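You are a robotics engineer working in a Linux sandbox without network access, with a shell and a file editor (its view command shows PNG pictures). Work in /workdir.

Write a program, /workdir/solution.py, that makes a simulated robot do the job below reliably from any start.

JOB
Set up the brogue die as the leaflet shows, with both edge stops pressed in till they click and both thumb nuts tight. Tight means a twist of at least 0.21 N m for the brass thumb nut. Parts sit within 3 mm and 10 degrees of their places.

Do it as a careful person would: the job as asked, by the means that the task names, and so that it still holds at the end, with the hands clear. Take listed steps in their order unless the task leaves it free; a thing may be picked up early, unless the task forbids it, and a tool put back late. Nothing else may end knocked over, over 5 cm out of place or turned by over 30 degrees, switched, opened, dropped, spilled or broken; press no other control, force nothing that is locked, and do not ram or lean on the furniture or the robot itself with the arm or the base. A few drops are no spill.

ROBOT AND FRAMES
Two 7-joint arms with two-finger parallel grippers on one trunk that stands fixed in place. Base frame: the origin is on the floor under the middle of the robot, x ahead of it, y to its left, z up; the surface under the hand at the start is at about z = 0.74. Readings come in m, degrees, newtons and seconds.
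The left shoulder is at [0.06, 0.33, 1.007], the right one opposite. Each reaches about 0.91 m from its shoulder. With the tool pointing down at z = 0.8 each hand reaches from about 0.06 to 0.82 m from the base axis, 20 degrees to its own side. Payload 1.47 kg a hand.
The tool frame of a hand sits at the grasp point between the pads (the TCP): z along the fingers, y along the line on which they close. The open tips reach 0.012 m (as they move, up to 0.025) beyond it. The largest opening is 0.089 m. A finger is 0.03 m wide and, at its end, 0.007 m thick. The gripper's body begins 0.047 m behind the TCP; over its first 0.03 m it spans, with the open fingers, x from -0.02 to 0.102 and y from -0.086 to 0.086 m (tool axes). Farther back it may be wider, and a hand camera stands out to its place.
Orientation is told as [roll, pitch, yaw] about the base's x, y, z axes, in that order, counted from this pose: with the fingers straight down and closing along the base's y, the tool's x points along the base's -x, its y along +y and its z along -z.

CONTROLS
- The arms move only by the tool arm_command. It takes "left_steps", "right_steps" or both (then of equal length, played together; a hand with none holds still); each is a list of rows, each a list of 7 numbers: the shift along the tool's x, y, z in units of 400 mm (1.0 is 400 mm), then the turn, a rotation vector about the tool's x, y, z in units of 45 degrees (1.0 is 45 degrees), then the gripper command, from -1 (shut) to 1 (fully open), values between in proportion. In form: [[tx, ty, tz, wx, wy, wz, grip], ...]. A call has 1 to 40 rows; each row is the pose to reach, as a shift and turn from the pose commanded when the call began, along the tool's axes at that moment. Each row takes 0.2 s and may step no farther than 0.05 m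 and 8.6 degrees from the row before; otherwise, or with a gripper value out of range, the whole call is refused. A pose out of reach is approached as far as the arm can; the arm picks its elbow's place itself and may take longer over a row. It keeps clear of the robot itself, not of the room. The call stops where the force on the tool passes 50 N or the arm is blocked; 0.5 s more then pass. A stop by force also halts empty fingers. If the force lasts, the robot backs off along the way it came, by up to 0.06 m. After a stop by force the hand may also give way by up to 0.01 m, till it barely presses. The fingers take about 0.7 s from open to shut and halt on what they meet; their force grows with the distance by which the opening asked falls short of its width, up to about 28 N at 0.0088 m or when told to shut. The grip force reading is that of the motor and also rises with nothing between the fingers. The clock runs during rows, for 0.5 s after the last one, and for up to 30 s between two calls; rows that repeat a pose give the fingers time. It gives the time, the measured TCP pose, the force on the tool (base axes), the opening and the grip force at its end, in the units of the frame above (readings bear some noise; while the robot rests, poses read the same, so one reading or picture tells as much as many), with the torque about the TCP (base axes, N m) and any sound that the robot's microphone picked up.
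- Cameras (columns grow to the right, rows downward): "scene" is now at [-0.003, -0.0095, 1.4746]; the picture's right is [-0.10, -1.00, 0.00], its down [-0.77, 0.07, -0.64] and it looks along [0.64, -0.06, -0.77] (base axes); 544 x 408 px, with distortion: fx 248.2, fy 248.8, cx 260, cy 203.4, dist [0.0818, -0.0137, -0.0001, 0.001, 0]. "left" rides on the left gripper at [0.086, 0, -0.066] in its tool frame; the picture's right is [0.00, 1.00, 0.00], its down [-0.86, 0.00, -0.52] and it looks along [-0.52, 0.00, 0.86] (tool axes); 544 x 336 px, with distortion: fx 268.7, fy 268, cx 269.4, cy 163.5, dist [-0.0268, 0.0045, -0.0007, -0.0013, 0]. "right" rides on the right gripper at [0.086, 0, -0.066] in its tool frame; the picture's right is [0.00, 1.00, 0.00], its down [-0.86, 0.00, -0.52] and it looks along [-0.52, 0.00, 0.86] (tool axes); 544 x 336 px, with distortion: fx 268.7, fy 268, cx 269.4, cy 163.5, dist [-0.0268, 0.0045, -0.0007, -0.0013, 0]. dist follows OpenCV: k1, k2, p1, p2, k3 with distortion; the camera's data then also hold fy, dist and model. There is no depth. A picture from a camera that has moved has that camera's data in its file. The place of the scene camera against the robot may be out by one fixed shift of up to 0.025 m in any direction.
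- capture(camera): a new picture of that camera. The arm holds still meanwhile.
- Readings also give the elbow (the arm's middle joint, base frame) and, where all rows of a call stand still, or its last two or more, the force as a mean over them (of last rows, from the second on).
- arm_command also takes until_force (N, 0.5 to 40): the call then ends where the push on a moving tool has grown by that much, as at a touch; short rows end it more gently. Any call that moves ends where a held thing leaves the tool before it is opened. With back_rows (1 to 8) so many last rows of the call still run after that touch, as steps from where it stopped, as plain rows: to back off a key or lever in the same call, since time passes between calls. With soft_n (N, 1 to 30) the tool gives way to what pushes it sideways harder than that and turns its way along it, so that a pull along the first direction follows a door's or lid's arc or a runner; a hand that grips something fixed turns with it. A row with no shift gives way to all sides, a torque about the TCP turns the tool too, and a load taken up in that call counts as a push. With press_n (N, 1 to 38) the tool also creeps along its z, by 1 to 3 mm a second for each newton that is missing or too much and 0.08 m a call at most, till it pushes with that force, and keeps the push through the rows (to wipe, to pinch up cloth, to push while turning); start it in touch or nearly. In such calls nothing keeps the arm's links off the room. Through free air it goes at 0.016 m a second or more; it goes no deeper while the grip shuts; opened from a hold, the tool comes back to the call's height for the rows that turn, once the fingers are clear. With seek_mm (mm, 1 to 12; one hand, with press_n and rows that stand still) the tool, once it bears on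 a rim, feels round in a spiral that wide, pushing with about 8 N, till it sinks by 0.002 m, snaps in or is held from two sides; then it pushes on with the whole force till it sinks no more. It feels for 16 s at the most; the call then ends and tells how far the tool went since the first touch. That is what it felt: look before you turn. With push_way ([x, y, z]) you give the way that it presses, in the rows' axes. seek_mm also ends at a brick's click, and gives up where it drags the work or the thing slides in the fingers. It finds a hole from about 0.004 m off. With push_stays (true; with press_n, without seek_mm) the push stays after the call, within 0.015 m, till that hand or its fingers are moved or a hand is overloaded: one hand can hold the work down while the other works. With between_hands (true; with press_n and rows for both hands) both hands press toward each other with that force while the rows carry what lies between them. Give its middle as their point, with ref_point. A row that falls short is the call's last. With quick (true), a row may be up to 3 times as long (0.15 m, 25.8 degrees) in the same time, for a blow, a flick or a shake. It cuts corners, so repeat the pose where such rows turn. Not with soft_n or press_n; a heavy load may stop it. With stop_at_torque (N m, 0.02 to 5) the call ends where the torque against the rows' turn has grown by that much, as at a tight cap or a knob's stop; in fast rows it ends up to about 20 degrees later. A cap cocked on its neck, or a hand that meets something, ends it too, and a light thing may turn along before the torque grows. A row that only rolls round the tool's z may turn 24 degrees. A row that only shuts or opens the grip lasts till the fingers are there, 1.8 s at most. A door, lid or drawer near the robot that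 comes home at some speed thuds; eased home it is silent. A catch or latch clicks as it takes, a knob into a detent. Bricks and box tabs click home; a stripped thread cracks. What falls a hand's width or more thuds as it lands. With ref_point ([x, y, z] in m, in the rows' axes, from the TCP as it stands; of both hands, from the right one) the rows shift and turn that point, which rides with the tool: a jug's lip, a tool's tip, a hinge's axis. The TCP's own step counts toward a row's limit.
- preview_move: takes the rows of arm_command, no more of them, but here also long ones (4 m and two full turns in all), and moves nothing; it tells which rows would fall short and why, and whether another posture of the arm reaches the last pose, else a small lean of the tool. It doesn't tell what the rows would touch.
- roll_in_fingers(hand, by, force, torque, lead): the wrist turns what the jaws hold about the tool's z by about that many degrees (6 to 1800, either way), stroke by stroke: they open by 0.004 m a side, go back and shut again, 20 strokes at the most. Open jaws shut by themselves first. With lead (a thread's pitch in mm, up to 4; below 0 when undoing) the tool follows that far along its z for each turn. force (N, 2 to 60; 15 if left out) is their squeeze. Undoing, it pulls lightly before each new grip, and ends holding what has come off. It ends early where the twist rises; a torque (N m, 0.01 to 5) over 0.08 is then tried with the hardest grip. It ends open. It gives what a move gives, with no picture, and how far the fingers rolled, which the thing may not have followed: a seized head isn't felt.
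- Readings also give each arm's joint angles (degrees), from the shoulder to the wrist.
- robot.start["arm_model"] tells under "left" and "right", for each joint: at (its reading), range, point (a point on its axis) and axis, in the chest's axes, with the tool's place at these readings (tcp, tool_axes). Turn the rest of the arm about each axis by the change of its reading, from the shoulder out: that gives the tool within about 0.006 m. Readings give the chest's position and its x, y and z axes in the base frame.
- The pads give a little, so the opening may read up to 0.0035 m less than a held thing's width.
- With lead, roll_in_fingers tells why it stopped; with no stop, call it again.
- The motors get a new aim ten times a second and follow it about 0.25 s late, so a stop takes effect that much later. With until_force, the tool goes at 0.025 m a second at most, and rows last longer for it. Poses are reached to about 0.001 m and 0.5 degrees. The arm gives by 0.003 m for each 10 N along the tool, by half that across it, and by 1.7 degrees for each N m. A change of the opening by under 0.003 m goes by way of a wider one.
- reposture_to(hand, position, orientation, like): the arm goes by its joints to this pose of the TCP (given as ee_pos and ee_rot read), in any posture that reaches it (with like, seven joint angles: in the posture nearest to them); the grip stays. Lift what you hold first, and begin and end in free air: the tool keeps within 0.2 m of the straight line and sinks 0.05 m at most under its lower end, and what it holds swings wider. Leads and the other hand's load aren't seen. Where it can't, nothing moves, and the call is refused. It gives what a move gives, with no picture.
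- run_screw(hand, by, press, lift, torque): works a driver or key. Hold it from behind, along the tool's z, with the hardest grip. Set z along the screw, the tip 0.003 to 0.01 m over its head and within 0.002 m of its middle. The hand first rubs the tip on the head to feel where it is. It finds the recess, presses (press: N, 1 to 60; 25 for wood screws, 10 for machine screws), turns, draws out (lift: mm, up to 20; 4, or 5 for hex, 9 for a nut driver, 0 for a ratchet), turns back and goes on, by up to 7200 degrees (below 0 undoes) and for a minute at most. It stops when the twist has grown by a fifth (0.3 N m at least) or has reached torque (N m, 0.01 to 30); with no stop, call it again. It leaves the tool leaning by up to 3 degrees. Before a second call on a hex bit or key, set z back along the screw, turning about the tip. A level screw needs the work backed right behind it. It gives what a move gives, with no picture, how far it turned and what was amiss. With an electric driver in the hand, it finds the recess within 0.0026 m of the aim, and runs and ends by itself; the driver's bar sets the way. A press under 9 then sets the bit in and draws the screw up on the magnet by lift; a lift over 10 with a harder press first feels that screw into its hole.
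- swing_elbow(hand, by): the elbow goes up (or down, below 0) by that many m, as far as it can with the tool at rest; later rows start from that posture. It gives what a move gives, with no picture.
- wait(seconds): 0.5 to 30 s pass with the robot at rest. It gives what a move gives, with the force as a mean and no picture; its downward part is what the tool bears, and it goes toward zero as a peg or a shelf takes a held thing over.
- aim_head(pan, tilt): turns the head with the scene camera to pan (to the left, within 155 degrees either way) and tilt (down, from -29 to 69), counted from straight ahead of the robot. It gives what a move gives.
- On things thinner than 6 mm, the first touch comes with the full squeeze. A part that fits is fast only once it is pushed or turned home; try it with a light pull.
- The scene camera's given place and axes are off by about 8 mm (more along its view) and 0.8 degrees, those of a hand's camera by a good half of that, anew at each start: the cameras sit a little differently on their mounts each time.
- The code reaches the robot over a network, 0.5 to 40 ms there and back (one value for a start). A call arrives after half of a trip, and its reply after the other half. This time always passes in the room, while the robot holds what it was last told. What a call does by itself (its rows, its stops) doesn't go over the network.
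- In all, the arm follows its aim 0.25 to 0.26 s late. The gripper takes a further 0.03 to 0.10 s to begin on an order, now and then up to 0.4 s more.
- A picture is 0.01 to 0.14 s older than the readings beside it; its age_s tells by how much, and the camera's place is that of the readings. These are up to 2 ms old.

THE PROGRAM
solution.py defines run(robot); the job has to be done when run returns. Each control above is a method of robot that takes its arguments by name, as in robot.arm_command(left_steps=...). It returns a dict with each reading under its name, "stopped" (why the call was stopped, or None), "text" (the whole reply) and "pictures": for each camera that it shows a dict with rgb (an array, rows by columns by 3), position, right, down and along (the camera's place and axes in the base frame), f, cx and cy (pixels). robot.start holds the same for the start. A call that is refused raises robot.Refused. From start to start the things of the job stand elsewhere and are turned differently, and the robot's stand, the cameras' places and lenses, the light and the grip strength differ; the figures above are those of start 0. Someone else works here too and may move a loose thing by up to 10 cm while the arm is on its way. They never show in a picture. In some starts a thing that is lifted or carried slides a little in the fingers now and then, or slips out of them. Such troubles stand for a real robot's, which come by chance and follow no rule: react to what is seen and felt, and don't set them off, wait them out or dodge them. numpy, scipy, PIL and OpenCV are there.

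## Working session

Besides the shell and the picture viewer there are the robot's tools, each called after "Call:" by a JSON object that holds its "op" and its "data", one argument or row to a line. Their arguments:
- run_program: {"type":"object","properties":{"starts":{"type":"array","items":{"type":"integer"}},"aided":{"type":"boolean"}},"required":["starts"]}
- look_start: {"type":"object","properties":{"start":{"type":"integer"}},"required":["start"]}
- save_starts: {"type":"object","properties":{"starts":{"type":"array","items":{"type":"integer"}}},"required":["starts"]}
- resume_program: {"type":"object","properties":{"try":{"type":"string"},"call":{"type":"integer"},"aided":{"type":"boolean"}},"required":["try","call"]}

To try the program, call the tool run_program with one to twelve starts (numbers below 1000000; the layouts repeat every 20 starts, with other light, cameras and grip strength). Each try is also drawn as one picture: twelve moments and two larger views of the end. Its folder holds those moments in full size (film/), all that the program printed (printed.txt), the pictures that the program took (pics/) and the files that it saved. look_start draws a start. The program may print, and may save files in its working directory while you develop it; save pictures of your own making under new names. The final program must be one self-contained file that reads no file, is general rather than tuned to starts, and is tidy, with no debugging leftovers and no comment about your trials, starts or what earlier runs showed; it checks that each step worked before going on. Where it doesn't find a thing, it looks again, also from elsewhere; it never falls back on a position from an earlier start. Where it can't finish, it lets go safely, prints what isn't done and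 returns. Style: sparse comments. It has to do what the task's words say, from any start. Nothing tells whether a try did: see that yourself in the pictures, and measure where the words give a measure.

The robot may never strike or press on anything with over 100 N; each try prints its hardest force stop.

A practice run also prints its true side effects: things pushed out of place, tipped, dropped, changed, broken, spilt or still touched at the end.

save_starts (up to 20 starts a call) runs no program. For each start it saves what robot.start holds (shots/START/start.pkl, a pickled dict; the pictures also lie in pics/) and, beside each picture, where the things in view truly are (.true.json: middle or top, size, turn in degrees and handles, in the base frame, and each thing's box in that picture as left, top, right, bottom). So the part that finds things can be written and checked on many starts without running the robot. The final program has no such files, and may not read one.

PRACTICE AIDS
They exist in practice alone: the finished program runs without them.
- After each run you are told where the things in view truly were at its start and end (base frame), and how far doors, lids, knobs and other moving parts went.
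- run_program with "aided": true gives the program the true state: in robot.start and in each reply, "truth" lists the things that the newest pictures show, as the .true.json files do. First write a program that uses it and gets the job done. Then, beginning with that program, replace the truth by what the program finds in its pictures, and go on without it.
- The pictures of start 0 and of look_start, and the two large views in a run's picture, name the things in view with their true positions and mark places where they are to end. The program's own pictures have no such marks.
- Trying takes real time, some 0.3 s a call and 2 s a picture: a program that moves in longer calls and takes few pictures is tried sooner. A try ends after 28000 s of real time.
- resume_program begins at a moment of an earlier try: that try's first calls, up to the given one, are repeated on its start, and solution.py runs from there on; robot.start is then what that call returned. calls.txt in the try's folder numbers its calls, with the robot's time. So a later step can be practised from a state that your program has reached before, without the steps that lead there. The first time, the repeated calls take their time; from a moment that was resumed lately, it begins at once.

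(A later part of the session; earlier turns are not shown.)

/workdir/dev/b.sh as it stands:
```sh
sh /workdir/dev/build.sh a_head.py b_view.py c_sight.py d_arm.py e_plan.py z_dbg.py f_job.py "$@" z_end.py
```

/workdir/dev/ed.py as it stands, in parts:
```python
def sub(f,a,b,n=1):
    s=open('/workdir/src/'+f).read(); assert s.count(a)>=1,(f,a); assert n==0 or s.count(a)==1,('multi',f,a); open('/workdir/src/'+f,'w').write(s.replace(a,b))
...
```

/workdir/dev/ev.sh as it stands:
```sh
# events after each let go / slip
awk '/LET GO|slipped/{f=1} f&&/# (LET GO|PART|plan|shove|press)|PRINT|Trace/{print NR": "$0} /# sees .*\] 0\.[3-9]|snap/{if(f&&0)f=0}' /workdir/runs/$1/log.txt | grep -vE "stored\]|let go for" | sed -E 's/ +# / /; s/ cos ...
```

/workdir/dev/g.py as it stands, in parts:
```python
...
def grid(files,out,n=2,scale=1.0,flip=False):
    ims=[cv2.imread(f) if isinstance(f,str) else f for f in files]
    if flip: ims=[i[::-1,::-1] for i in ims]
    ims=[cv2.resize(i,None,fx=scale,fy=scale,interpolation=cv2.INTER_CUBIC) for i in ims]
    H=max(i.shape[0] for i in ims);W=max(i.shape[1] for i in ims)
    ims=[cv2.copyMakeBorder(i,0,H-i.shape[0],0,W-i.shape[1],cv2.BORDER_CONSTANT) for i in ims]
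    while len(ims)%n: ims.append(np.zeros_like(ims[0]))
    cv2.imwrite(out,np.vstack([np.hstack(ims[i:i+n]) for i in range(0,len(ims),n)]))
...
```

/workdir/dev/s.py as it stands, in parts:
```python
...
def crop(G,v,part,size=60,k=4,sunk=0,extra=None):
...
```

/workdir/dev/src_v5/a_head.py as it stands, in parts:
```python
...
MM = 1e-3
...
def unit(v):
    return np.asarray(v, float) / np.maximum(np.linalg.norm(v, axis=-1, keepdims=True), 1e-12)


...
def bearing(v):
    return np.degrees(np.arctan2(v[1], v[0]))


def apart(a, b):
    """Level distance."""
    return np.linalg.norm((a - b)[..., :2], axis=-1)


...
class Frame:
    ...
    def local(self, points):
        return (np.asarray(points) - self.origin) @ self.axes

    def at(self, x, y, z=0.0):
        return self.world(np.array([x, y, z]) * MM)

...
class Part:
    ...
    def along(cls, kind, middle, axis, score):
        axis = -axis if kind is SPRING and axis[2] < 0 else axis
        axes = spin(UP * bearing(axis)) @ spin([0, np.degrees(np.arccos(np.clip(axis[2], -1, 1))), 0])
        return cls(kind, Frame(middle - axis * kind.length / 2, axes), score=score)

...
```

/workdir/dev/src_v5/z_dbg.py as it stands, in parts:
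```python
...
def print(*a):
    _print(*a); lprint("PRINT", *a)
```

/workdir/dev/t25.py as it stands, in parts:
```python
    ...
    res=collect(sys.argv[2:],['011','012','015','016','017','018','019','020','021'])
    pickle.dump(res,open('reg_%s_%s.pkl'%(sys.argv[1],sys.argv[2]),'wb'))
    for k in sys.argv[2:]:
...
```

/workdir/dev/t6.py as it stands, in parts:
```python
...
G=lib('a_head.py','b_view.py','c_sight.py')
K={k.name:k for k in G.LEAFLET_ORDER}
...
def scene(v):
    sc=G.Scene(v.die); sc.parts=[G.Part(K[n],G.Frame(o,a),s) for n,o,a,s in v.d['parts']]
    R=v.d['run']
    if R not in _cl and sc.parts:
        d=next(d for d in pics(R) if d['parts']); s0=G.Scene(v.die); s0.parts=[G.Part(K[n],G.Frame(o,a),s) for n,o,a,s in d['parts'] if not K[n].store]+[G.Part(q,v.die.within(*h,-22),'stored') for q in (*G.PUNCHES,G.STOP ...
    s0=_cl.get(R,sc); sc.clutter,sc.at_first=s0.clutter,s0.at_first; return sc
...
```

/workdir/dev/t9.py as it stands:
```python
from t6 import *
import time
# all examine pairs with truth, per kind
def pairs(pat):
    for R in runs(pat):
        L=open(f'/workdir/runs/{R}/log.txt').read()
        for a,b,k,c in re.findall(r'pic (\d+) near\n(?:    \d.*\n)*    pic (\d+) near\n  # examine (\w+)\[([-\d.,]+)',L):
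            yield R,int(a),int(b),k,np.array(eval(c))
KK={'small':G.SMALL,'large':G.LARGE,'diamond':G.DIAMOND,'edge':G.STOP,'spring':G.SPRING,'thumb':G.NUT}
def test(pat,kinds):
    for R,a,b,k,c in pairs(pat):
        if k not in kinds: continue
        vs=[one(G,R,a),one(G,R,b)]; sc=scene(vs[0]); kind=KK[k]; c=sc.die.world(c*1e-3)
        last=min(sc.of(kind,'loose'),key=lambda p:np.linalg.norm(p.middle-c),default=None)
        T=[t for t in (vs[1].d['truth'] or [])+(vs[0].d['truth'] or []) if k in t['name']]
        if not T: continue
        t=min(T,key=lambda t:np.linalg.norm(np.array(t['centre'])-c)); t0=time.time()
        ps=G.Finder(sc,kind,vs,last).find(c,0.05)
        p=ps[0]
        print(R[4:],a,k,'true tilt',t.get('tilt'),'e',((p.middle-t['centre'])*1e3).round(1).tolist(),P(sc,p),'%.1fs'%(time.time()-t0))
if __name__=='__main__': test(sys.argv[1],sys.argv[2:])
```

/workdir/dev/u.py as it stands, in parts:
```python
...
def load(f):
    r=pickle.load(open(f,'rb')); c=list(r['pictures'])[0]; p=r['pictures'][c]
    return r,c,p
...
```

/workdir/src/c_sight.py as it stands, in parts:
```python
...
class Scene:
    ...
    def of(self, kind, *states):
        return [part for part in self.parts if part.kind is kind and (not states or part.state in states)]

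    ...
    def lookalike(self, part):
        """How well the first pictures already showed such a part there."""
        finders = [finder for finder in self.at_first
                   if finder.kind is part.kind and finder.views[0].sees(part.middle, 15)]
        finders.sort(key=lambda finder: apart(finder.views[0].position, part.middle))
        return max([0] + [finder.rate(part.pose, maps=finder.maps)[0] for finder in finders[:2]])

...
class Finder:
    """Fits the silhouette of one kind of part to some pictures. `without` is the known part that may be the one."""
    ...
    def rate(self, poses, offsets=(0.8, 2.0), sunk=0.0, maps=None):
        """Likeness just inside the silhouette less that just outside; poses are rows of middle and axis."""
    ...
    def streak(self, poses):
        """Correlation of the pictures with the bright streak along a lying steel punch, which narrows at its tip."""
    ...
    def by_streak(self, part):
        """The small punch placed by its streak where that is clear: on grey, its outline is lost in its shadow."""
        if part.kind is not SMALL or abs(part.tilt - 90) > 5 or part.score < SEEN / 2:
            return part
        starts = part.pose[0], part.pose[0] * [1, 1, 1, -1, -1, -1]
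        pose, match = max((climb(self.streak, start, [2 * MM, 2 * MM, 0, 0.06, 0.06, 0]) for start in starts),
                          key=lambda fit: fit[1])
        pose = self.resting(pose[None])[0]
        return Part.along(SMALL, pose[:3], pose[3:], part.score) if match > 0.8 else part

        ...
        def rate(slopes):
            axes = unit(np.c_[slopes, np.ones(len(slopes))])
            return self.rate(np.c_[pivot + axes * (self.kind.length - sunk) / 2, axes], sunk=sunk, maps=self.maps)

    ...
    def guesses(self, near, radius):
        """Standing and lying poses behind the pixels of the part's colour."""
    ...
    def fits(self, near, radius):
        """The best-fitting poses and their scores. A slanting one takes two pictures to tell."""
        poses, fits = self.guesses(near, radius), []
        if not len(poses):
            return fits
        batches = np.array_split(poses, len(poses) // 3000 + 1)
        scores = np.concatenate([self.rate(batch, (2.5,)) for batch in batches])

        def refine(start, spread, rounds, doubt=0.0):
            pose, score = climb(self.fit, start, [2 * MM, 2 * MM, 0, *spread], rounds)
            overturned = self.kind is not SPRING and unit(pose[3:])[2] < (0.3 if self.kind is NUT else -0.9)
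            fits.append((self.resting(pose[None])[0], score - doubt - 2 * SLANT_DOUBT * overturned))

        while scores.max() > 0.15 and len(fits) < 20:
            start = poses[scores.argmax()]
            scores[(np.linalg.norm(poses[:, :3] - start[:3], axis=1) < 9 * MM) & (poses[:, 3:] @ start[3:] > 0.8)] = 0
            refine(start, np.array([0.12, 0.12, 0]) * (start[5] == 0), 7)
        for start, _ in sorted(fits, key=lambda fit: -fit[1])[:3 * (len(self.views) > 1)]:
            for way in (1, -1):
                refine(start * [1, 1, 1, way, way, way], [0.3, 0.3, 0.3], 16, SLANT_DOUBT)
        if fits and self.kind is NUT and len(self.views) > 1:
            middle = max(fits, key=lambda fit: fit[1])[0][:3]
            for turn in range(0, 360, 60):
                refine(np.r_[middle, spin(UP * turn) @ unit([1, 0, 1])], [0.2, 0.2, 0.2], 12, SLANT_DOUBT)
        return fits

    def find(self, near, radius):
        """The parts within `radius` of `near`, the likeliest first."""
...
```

Call:
{"op": "run_program", "data": {
  "starts": [81,84,88],
  "aided": true
}}

```text
start 81: the program ran to its end; ended at 1016 s after 491 calls; force stops 0; side effects: none; picture: runs/024_start81/film.png
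truly, at the start (base frame, m): large punch middle [0.54, 0.244, 0.778], turned -90.0 degrees; large punch middle [0.595, 0.2, 0.778], turned -90.0 degrees; large punch middle [0.65, 0.288, 0.778], turned -90.0 degrees; large punch middle [0.65, 0.156, 0.778], turned -90.0 degrees; small punch middle [0.54, 0.288, 0.778], turned -90.0 degrees; small punch middle [0.54, 0.2, 0.778], turned -90.0 degrees; small punch middle [0.595, 0.244, 0.778], turned -90.0 degrees; small punch middle [0.595, 0.156, 0.778], turned -90.0 degrees; small punch middle [0.65, 0.244, 0.778], turned -90.0 degrees; small punch middle [0.65, 0.2, 0.778], turned -90.0 degrees; diamond punch middle [0.54, 0.156, 0.778], turned -90.0 degrees; diamond punch middle [0.595, 0.288, 0.778], turned -90.0 degrees; blue stripper plate middle [0.515, -0.03, 0.768], turned -90.0 degrees; red rubber spring middle [0.443, -0.161, 0.754], turned -163.0 degrees; red rubber spring middle [0.713, -0.368, 0.768], turned 123.0 degrees; brass thumb nut middle [0.555, -0.211, 0.762], turned 135.0 degrees
truly, at the end (base frame, m): large punch middle [0.54, 0.244, 0.778], turned -90.0 degrees; large punch middle [0.595, 0.2, 0.778], turned -90.0 degrees; large punch middle [0.65, 0.288, 0.778], turned -90.0 degrees; large punch middle [0.65, 0.156, 0.778], turned -90.0 degrees; small punch middle [0.427, 0.208, 0.744], turned 180.0 degrees; diamond punch middle [0.54, 0.156, 0.778], turned -90.0 degrees; diamond punch middle [0.595, 0.288, 0.778], turned -90.0 degrees; blue stripper plate middle [0.383, -0.031, 0.744], turned -90.0 degrees; red rubber spring middle [0.443, -0.161, 0.754], turned -163.0 degrees; red rubber spring middle [0.713, -0.368, 0.768], turned 123.0 degrees; brass thumb nut middle [0.555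, -0.211, 0.762], turned 135.0 degrees; yellow edge stop middle [0.68, -0.258, 0.781], turned -90.0 degrees; brass thumb nut middle [0.416, -0.211, 0.748], turned 12.0 degrees; yellow edge stop middle [0.68, -0.322, 0.781], turned -90.0 degrees; black heel top piece middle [0.507, -0.457, 0.759], turned 0.0 degrees; orange heel lift middle [0.503, -0.538, 0.758], turned 0.0 degrees
small punch: let go for practice; looking again
small punch: let go for practice; looking again
small punch: let go for practice; looking again
small punch: let go for practice; looking again
small punch: let go for practice; looking again
Stopped: a small punch could not be put in its place. Not done: small punch, large punch, diamond punch, edge stop, tightening the thumb nuts.

start 84: the program ran to its end; ended at 1106 s after 575 calls; force stops 0; side effects: none; picture: runs/024_start84/film.png
truly, at the start (base frame, m): large punch middle [0.59, 0.194, 0.778], turned -90.0 degrees; large punch middle [0.645, 0.15, 0.778], turned -90.0 degrees; large punch middle [0.7, 0.238, 0.778], turned -90.0 degrees; large punch middle [0.7, 0.106, 0.778], turned -90.0 degrees; small punch middle [0.59, 0.238, 0.778], turned -90.0 degrees; small punch middle [0.59, 0.15, 0.778], turned -90.0 degrees; small punch middle [0.645, 0.194, 0.778], turned -90.0 degrees; small punch middle [0.645, 0.106, 0.778], turned -90.0 degrees; small punch middle [0.7, 0.194, 0.778], turned -90.0 degrees; small punch middle [0.7, 0.15, 0.778], turned -90.0 degrees; diamond punch middle [0.59, 0.106, 0.778], turned -90.0 degrees; diamond punch middle [0.645, 0.238, 0.778], turned -90.0 degrees; blue stripper plate middle [0.565, -0.08, 0.768], turned -90.0 degrees; red rubber spring middle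 [0.788, -0.347, 0.768], turned 161.0 degrees; red rubber spring middle [0.576, -0.436, 0.768], turned 18.0 degrees; brass thumb nut middle [0.703, -0.463, 0.748], turned 51.0 degrees
truly, at the end (base frame, m): large punch middle [0.685, -0.102, 0.786], turned -78.0 degrees; large punch middle [0.685, -0.013, 0.786], turned -82.0 degrees; large punch middle [0.685, -0.058, 0.786], turned -78.0 degrees; small punch middle [0.698, -0.08, 0.786], turned -40.0 degrees; small punch middle [0.698, -0.036, 0.786], turned -56.0 degrees; small punch middle [0.672, -0.036, 0.786], turned -89.0 degrees; small punch middle [0.672, -0.079, 0.786], turned -79.0 degrees; diamond punch middle [0.685, 0.009, 0.786], turned -135.0 degrees; blue stripper plate middle [0.565, -0.08, 0.768], turned -90.0 degrees; red rubber spring middle [0.788, -0.347, 0.768], turned 161.0 degrees; red rubber spring middle [0.576, -0.436, 0.768], turned 18.0 degrees; brass thumb nut middle [0.703, -0.463, 0.748], turned 51.0 degrees; yellow edge stop middle [0.722, -0.014, 0.792], turned -161.0 degrees; brass thumb nut middle [0.53, -0.345, 0.762], turned -21.0 degrees; yellow edge stop middle [0.722, -0.146, 0.792], turned -90.0 degrees; black heel top piece middle [0.558, -0.507, 0.759], turned 0.0 degrees
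small punch: let go for practice; looking again
small punch: it slipped out of the fingers; looking again
small punch: let go for practice; looking again
small punch: let go for practice; looking again
small punch: let go for practice; looking again
large punch: let go for practice; looking again
edge stop: it slipped out of the fingers; looking again
The die is set up: punches in, edge stops clicked, plate on its springs, thumb nuts tight.

start 88: the program ran to its end; ended at 613 s after 324 calls; force stops 0; side effects: none; picture: runs/024_start88/film.png
truly, at the start (base frame, m): large punch middle [0.59, 0.194, 0.778], turned -90.0 degrees; large punch middle [0.645, 0.15, 0.778], turned -90.0 degrees; large punch middle [0.7, 0.238, 0.778], turned -90.0 degrees; large punch middle [0.7, 0.106, 0.778], turned -90.0 degrees; small punch middle [0.59, 0.238, 0.778], turned -90.0 degrees; small punch middle [0.59, 0.15, 0.778], turned -90.0 degrees; small punch middle [0.645, 0.194, 0.778], turned -90.0 degrees; small punch middle [0.645, 0.106, 0.778], turned -90.0 degrees; small punch middle [0.7, 0.194, 0.778], turned -90.0 degrees; small punch middle [0.7, 0.15, 0.778], turned -90.0 degrees; diamond punch middle [0.59, 0.106, 0.778], turned -90.0 degrees; diamond punch middle [0.645, 0.238, 0.778], turned -90.0 degrees; blue stripper plate middle [0.565, -0.08, 0.768], turned -90.0 degrees; red rubber spring middle [0.764, -0.079, 0.768], turned -113.0 degrees; red rubber spring middle [0.608, -0.265, 0.768], turned 94.0 degrees; brass thumb nut middle [0.526, -0.311, 0.762], turned 41.0 degrees
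truly, at the end (base frame, m): large punch middle [0.685, -0.146, 0.786], turned -123.0 degrees; large punch middle [0.685, -0.102, 0.786], turned -85.0 degrees; large punch middle [0.685, -0.014, 0.786], turned -78.0 degrees; large punch middle [0.685, -0.058, 0.786], turned -78.0 degrees; small punch middle [0.698, -0.08, 0.786], turned -34.0 degrees; small punch middle [0.698, -0.036, 0.786], turned -91.0 degrees; small punch middle [0.672, -0.036, 0.786], turned -90.0 degrees; small punch middle [0.672, -0.079, 0.786], turned -80.0 degrees; diamond punch middle [0.685, -0.168, 0.786], turned -135.0 degrees; diamond punch middle [0.685, 0.008, 0.786], turned -135.0 degrees; blue stripper plate middle [0.565, -0.08, 0.768], turned -90.0 degrees; red rubber spring middle [0.764, -0.079, 0.768], turned -113.0 degrees; red rubber spring middle [0.608, -0.265, 0.768], turned 94.0 degrees; brass thumb nut middle [0.526, -0.311, 0.762], turned 41.0 degrees; yellow edge stop middle [0.722, -0.014, 0.792], turned -90.0 degrees; brass thumb nut middle [0.504, -0.375, 0.753], turned 81.0 degrees
small punch: let go for practice; looking again
small punch: let go for practice; looking again
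large punch: let go for practice; looking again
diamond punch: let go for practice; looking again
The die is set up: punches in, edge stops clicked, plate on its springs, thumb nuts tight.
```

```bash
cd /workdir; sh dev/ev.sh 024_start81 | cut -c1-200; echo; sh dev/ev.sh 024_start84 | cut -c1-200;  echo; sh dev/ev.sh 024_start88 | cut -c1-200
```

```text
158: LET GO small punch [-93. 316. 16.]
173: PART small[-113,329,-9.8 tilt90 dir144 s0.92 loose] (13, 0)
174: plan store left h-36 l65 -> h-0 l-25 [-95. 230. -14.]
226: LET GO small punch [-39. 183. 20.]
242: PART small[-45,206,-9.8 tilt90 dir106 s0.89 loose] (13, 44)
246: plan lay left h-74 l0 -> h-90 l0 [-210. 55. -32.]
330: plan lay right h90 l0 -> h90 l0 [-250. 0. -36.]
357: PART small[-208,79,-31.8 tilt90 dir90 s0.55 loose] (13, 44)
358: plan shift left h0 l0 -> h-0 l0 [-210. 240. -36.]
373: PART small[-211,240,-31.8 tilt90 dir90 s0.55 loose] (13, 44)
374: plan store left h-90 l65 -> h-0 l-25 [-95. 230. -14.]
425: LET GO small punch [-38. 275. 18.]
441: PART small[-57,266,-9.8 tilt90 dir-159 s0.92 loose] (-13, -44)
442: plan lay left h-159 l-25 -> h-90 l-25 [-210. 264. -32.]
458: PART small[-208,240,-31.8 tilt90 dir-89 s0.54 loose] (-13, -44)
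459: plan store left h91 l65 -> h-0 l-25 [-95. 230. -14.]
506: LET GO small punch [ 14. 235. 2.]
518: PART small[19,212,-9.8 tilt90 dir-75 s0.86 loose] (-13, 0)
519: plan lay left h-75 l-20 -> h-90 l-20 [-210. 264. -32.]
534: PART small[-212,239,-31.8 tilt90 dir-89 s0.54 loose] (-13, 0)
535: plan store left h91 l60 -> h-0 l-30 [-95. 230. -14.]
582: LET GO small punch [ 14. 271. 31.]
594: PART small[21,292,-9.8 tilt90 dir69 s0.91 loose] (-13, 44)
595: plan lay left h69 l-25 -> h-90 l-25 [-210. 264. -32.]
605: PRINT Stopped: a small punch could not be put in its place. Not done: small punch, large punch, diamond punch, edge stop, tig

143: LET GO small punch [-95. 234. 18.]
159: PART small[-99,209,-9.8 tilt90 dir-102 s0.81 loose] (13, -44)
160: plan lay left h-102 l0 -> h-90 l0 [-210. 185. -32.]
176: PART small[-208,158,-31.8 tilt90 dir-90 s0.52 loose] (13, -44)
177: plan lay left h-90 l15 -> h-90 l15 [-250. 104. -32.]
184: PRINT small punch: it slipped out of the fingers
283: PART small[-209,157,-31.8 tilt90 dir-89 s0.40 loose] (13, -44)
284: plan lay right h91 l15 -> h90 l15 [-250. 104. -32.]
300: PART small[-248,78,-31.8 tilt90 dir-90 s0.51 loose] (13, -44)
301: plan store right h90 l65 -> h-90 l-25 [-95. 230. -14.]
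349: LET GO small punch [-96. 318. 18.]
388: LET GO small punch [-38. 188. 34.]
401: PART small[-51,168,-9.8 tilt90 dir-126 s0.91 loose] (13, 44)
402: plan store left h54 l65 -> h30 l-25 [-95. 318. -14.]
464: LET GO small punch [ 15. 230. 20.]
572: LET GO large punch [ 14. 318. 38.]
641: PRINT edge stop: it slipped out of the fingers
658: PART edge[16,-215,-7.0 tilt109 dir153 s0.74 loose] (37, 66)
659: plan store right h-27 l65 -> h-90 l-44 [ 45. -228. -10.]
706: PRINT The die is set up: punches in, edge stops clicked, plate on its springs, thumb nuts tight.

129: LET GO small punch [-96. 228. 12.]
209: LET GO small punch [ 15. 230. 7.]
279: LET GO large punch [-41. 229. 15.]
362: LET GO diamond punch [-41. 317. 12.]
418: PRINT The die is set up: punches in, edge stops clicked, plate on its springs, thumb nuts tight.
```

```bash
cd /workdir; sed -n 243,360p runs/024_start81/log.txt | cut -c1-230 | grep -v "^    [0-9]* [lr] .*w8[89]"
```

```text
  # plan lay left cost 28 h-74 l0 -> h-90 l0 [-210.   55.  -32.] open 18.5 17 True
    180 l 17 t385 p 593.7,169.3,820.6 h-74 l0 e 2.2,0.2,-0.9 a0.1 F -0.7,0.0,0.4 T0.01 w18.4/18.5 q8,-5,47,-54  
    181 l 3 t386 p 590.7,168.3,821.7 h-74 l0 e -0.8,-0.8,0.2 a0.1 F 0.8,0.0,0.3 T0.02 w18.4/18.5 q8,-5,47,-53  
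    182 l 9 t388 p 589.7,168.5,788.4 h-74 l0 e -1.8,-0.6,1.9 a0.1 F -1.0,0.3,2.2 T-0.03 w18.4/18.5 q8,-6,42,-53 until=8 
    183 l 2 t389 p 589.8,168.9,788.1 h-74 l0 e -1.7,-0.2,1.6 a0.1 F 0.1,0.0,2.0 T-0.01 w8.5/0.0 q8,-6,42,-53  
    184 l 2 t390 p 589.3,169.1,793.3 h-74 l0 e -2.2,0.0,0.8 a0.1 F -0.4,-0.3,0.0 T-0.02 w8.5/0.0 q8,-6,43,-53 until=12 
    185 l 20 t395 p 421.7,42.7,792.2 h-90 l-0 e -3.2,0.3,0.8 a0.2 F 0.1,-0.8,-0.3 T-0.04 w8.5/0.0 q18,-9,35,-46  
    186 l 3 t396 p 424.9,42.0,791.0 h-90 l-0 e -0.0,-0.4,-0.4 a0.2 F -0.2,-0.1,0.1 T0.00 w8.5/0.0 q18,-9,35,-46  
    187 l 9 t398 p 426.6,42.4,765.1 h-90 l-0 e 1.7,-0.0,8.7 a0.2 F 0.5,0.3,0.5 T-0.06 w8.5/0.0 q17,-11,32,-44 until=4 ['stopped in row 9 (left): touch']
    188 l 2 t400 p 426.6,42.4,765.2 h-90 l-0 e 1.7,-0.0,0.1 a0.2 F -0.1,0.0,0.1 T0.00 w11.4/12.0 q17,-11,32,-44  
    189 l 7 t401 p 426.2,41.2,797.5 h-90 l-0 e 1.3,-1.2,0.4 a0.2 F -0.2,-0.1,1.1 T0.01 w11.4/12.0 q18,-8,36,-46  
    pic 031 near
    pic 032 near
  # examine small[-152.5,35.7,-2.7 tilt90 dir-95 s0.09 loose] small[-152.4,17.2,-2.7 tilt90 dir94 s0.08 loose] small[-150.0,95.1,-2.7 tilt90 dir91 s0.06 loose]
    pic 033 scan
  # search small[-208.8,80.2,-31.8 tilt90 dir90 s0.56 loose] small[-127.2,-123.4,1.5 tilt90 dir-178 s0.43 loose] small[-207.2,56.6,-11.5 tilt0 dir0 s0.37 loose]
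    pic 034 near
    pic 035 near
  # examine small[-152.3,38.9,-2.7 tilt90 dir-95 s0.13 loose] small[-151.0,86.7,-5.5 tilt98 dir91 s0.09 loose] small[-152.4,16.6,-2.7 tilt90 dir94 s0.08 loose]
    pic 036 near
    pic 037 near
  # examine small[-141.4,-126.8,21.8 tilt0 dir0 s0.11 loose] small[-99.2,-129.1,21.8 tilt0 dir0 s0.09 loose] small[-173.4,-237.5,-11.5 tilt0 dir0 s0.04 loose]
    pic 038 scan
  # search small[-209.3,78.4,-31.8 tilt90 dir90 s0.57 loose] small[-206.9,97.9,-11.5 tilt0 dir0 s0.38 loose] small[-4.5,-17.5,8.8 tilt21 dir135 s0.31 loose]
    pic 039 scan
  # search small[-208.4,82.2,-31.8 tilt90 dir89 s0.57 loose] small[-207.0,54.3,-11.5 tilt0 dir0 s0.40 loose] small[-120.8,123.9,1.5 tilt90 dir5 s0.23 loose]
    pic 040 near
    pic 041 near
  # examine small[-152.2,35.5,-2.7 tilt90 dir-95 s0.10 loose] small[-152.2,5.2,-2.7 tilt90 dir-94 s0.08 loose] small[-149.7,87.0,-2.7 tilt90 dir91 s0.06 loose]
    pic 042 scan
  # search small[-210.5,80.5,-31.8 tilt90 dir89 s0.68 loose] small[-206.8,62.2,-31.8 tilt90 dir-89 s0.46 loose] small[-112.4,-123.5,1.5 tilt90 dir-2 s0.42 loose]
    pic 043 scan
  # search small[-159.1,-87.7,2.5 tilt0 dir0 s0.11 loose] small[-144.2,-44.8,21.8 tilt0 dir0 s0.10 loose] small[-100.9,77.3,1.5 tilt90 dir-47 s0.10 loose]
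    pic 044 scan
  # search small[-137.2,122.7,1.5 tilt90 dir13 s0.33 loose] small[-113.2,124.9,1.5 tilt90 dir4 s0.24 loose] small[-0.0,-22.0,10.0 tilt0 dir0 s0.17 loose]
    pic 045 scan
  # search small[-206.2,73.3,-31.8 tilt90 dir87 s0.62 loose] small[-205.2,53.3,-11.5 tilt0 dir0 s0.50 loose] small[-152.9,-99.7,2.5 tilt0 dir0 s0.22 loose]
    pic 046 scan
  # search small[12.6,-66.7,24.5 tilt0 dir0 s0.30 loose] small[-136.8,-77.5,21.8 tilt0 dir0 s0.12 loose] small[39.1,64.2,4.2 tilt90 dir-10 s0.04 loose]
    pic 047 near
    pic 048 near
  # examine stripper[-119.9,-0.0,-7.6 tilt0 dir23 s1.00 loose]
  # plan lay right cost 26 h90 l0 -> h90 l0 [-250.    0.  -36.] open 70.0 68 True
    251 r 16 t520 p 519.5,-30.7,821.3 h90 l-0 e 4.6,-0.5,-0.4 a0.2 F 0.4,-1.3,0.2 T-0.01 w69.8/70.0 q13,-8,46,-52  
    252 r 3 t522 p 514.3,-30.8,822.0 h90 l-0 e -0.6,-0.6,0.3 a0.2 F -0.7,0.0,0.1 T-0.02 w69.8/70.0 q13,-8,46,-51  
    pic 049 hover
  # sees plate holes [0.9 0.8 0.6 0.8 0.7 0.6 1.  0.8 0.7 0.6 0.6 0.8]
    254 r 9 t524 p 514.4,-30.2,787.9 h90 l-0 e -0.5,-0.0,1.2 a0.2 F -0.2,-1.0,1.1 T0.02 w69.8/70.0 q12,-9,42,-50 until=8 
    255 r 2 t525 p 514.3,-30.5,787.8 h90 l-0 e -0.6,-0.3,1.1 a0.2 F -0.9,-0.2,-0.1 T-0.05 w56.0/0.0 q12,-9,42,-50  
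    256 r 2 t526 p 514.2,-31.3,794.1 h90 l-0 e -0.7,-1.1,1.4 a0.2 F -0.9,-0.2,-2.8 T-0.01 w56.0/0.0 q12,-9,42,-51 until=12 
    257 r 18 t530 p 383.0,-31.1,788.2 h90 l-0 e -1.8,-1.2,-0.3 a0.2 F -0.4,0.7,-3.7 T0.00 w56.0/0.0 q18,-8,33,-42  
    258 r 9 t533 p 383.0,-31.4,763.8 h90 l0 e -1.8,-1.5,10.3 a0.1 F -0.5,-0.5,-2.4 T0.02 w56.0/0.0 q17,-10,29,-40 until=4 ['stopped in row 9 (right): touch']
    259 r 2 t534 p 383.1,-31.4,763.8 h90 l0 e -1.7,-1.5,0.0 a0.1 F 0.0,0.0,-0.7 T0.02 w62.8/63.0 q17,-10,29,-40  
    260 r 7 t536 p 382.9,-32.4,795.9 h90 l0 e -1.9,-2.5,0.1 a0.1 F -0.1,0.2,0.3 T0.00 w62.8/63.0 q18,-7,34,-42  
    pic 050 near
    pic 051 near
  # examine stripper[-251.6,-1.4,-31.6 tilt0 dir127 s1.00 loose]
    pic 052 near
    pic 053 near
  # examine small[-208.5,79.6,-31.8 tilt90 dir90 s0.55 loose] small[-283.8,84.9,-31.8 tilt90 dir-86 s0.22 loose] small[-209.0,99.2,-11.5 tilt0 dir0 s0.20 loose]
  # PART small[-208.5,79.6,-31.8 tilt90 dir90 s0.55 loose] (13, 44)
  # plan shift left cost 30 h0 l0 -> h-0 l0 [-210.  240.  -36.] open 60.0 229 True
    275 l 15 t567 p 437.6,50.3,803.3 h-0 l0 e 0.1,0.6,3.6 a0.2 F -0.8,-0.2,0.7 T-0.03 w59.5/60.0 q12,-5,37,40  
    276 l 3 t568 p 438.0,50.2,799.5 h-0 l0 e 0.5,0.5,-0.2 a0.2 F -1.2,-0.5,0.2 T-0.04 w59.5/60.0 q12,-5,36,40  
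```

```bash
cd /workdir/dev; cat > t36.py <<'E'
from t32 import *
R='024_start81'; ims=[]
for a in (31,34,52):
    vs=[one(G,R,a),one(G,R,a+1)]; sc=scene(vs[0])
    last=sc.of(G.SMALL,'loose')[0]; c=sc.die.at(-208.5,79.6,-31.8)
    f=G.Finder(sc,G.SMALL,vs,last)
    part=G.Part.along(G.SMALL,c,np.array([0,1.,0]),0)
    poses=f.guesses(c,.13); s=np.concatenate([f.rate(b,(2.5,)) for b in np.array_split(poses,len(poses)//3000+1)])
    m=G.apart(poses[:,:3],c)<.01
    print(a,len(poses),'max',s.max().round(2),'near',m.sum(),s[m].max().round(2) if m.any() else None,'rate',f.rate(part.pose),f.rate(part.pose,(2.5,)),'look',sc.lookalike(part),'streak',f.streak(part.pose),[P(sc,p) for p in f.find(c,.13)[:2]])
    for v,im in zip(vs,f.search_maps): ims+=crop(G,v,part,size=90,k=3,extra=im[...,1])
grid(ims,'v.png',4)
E
python t36.py
```

```text
31 7369 max 0.77 near 1543 0.51 rate [0.45974122] [0.49397418] look 0.017848898177427023 streak [0.9232446] ['[[-152.5, 35.7, -2.7] t90 d-95 s0.09]', '[[-152.4, 17.2, -2.7] t90 d94 s0.08]']
34 7114 max 0.7 near 1468 0.52 rate [0.46898135] [0.49066666] look 0.017848898177427023 streak [0.8902604] ['[[-152.3, 38.9, -2.7] t90 d-95 s0.13]', '[[-151.0, 86.7, -5.5] t98 d91 s0.09]']
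52 5576 max 0.65 near 1221 0.65 rate [0.52667675] [0.65670328] look 0.017848898177427023 streak [0.94507054] ['[[-208.5, 79.6, -31.8] t90 d90 s0.55]', '[[-283.8, 84.9, -31.8] t90 d-86 s0.22]']
```

View /workdir/dev/v.png

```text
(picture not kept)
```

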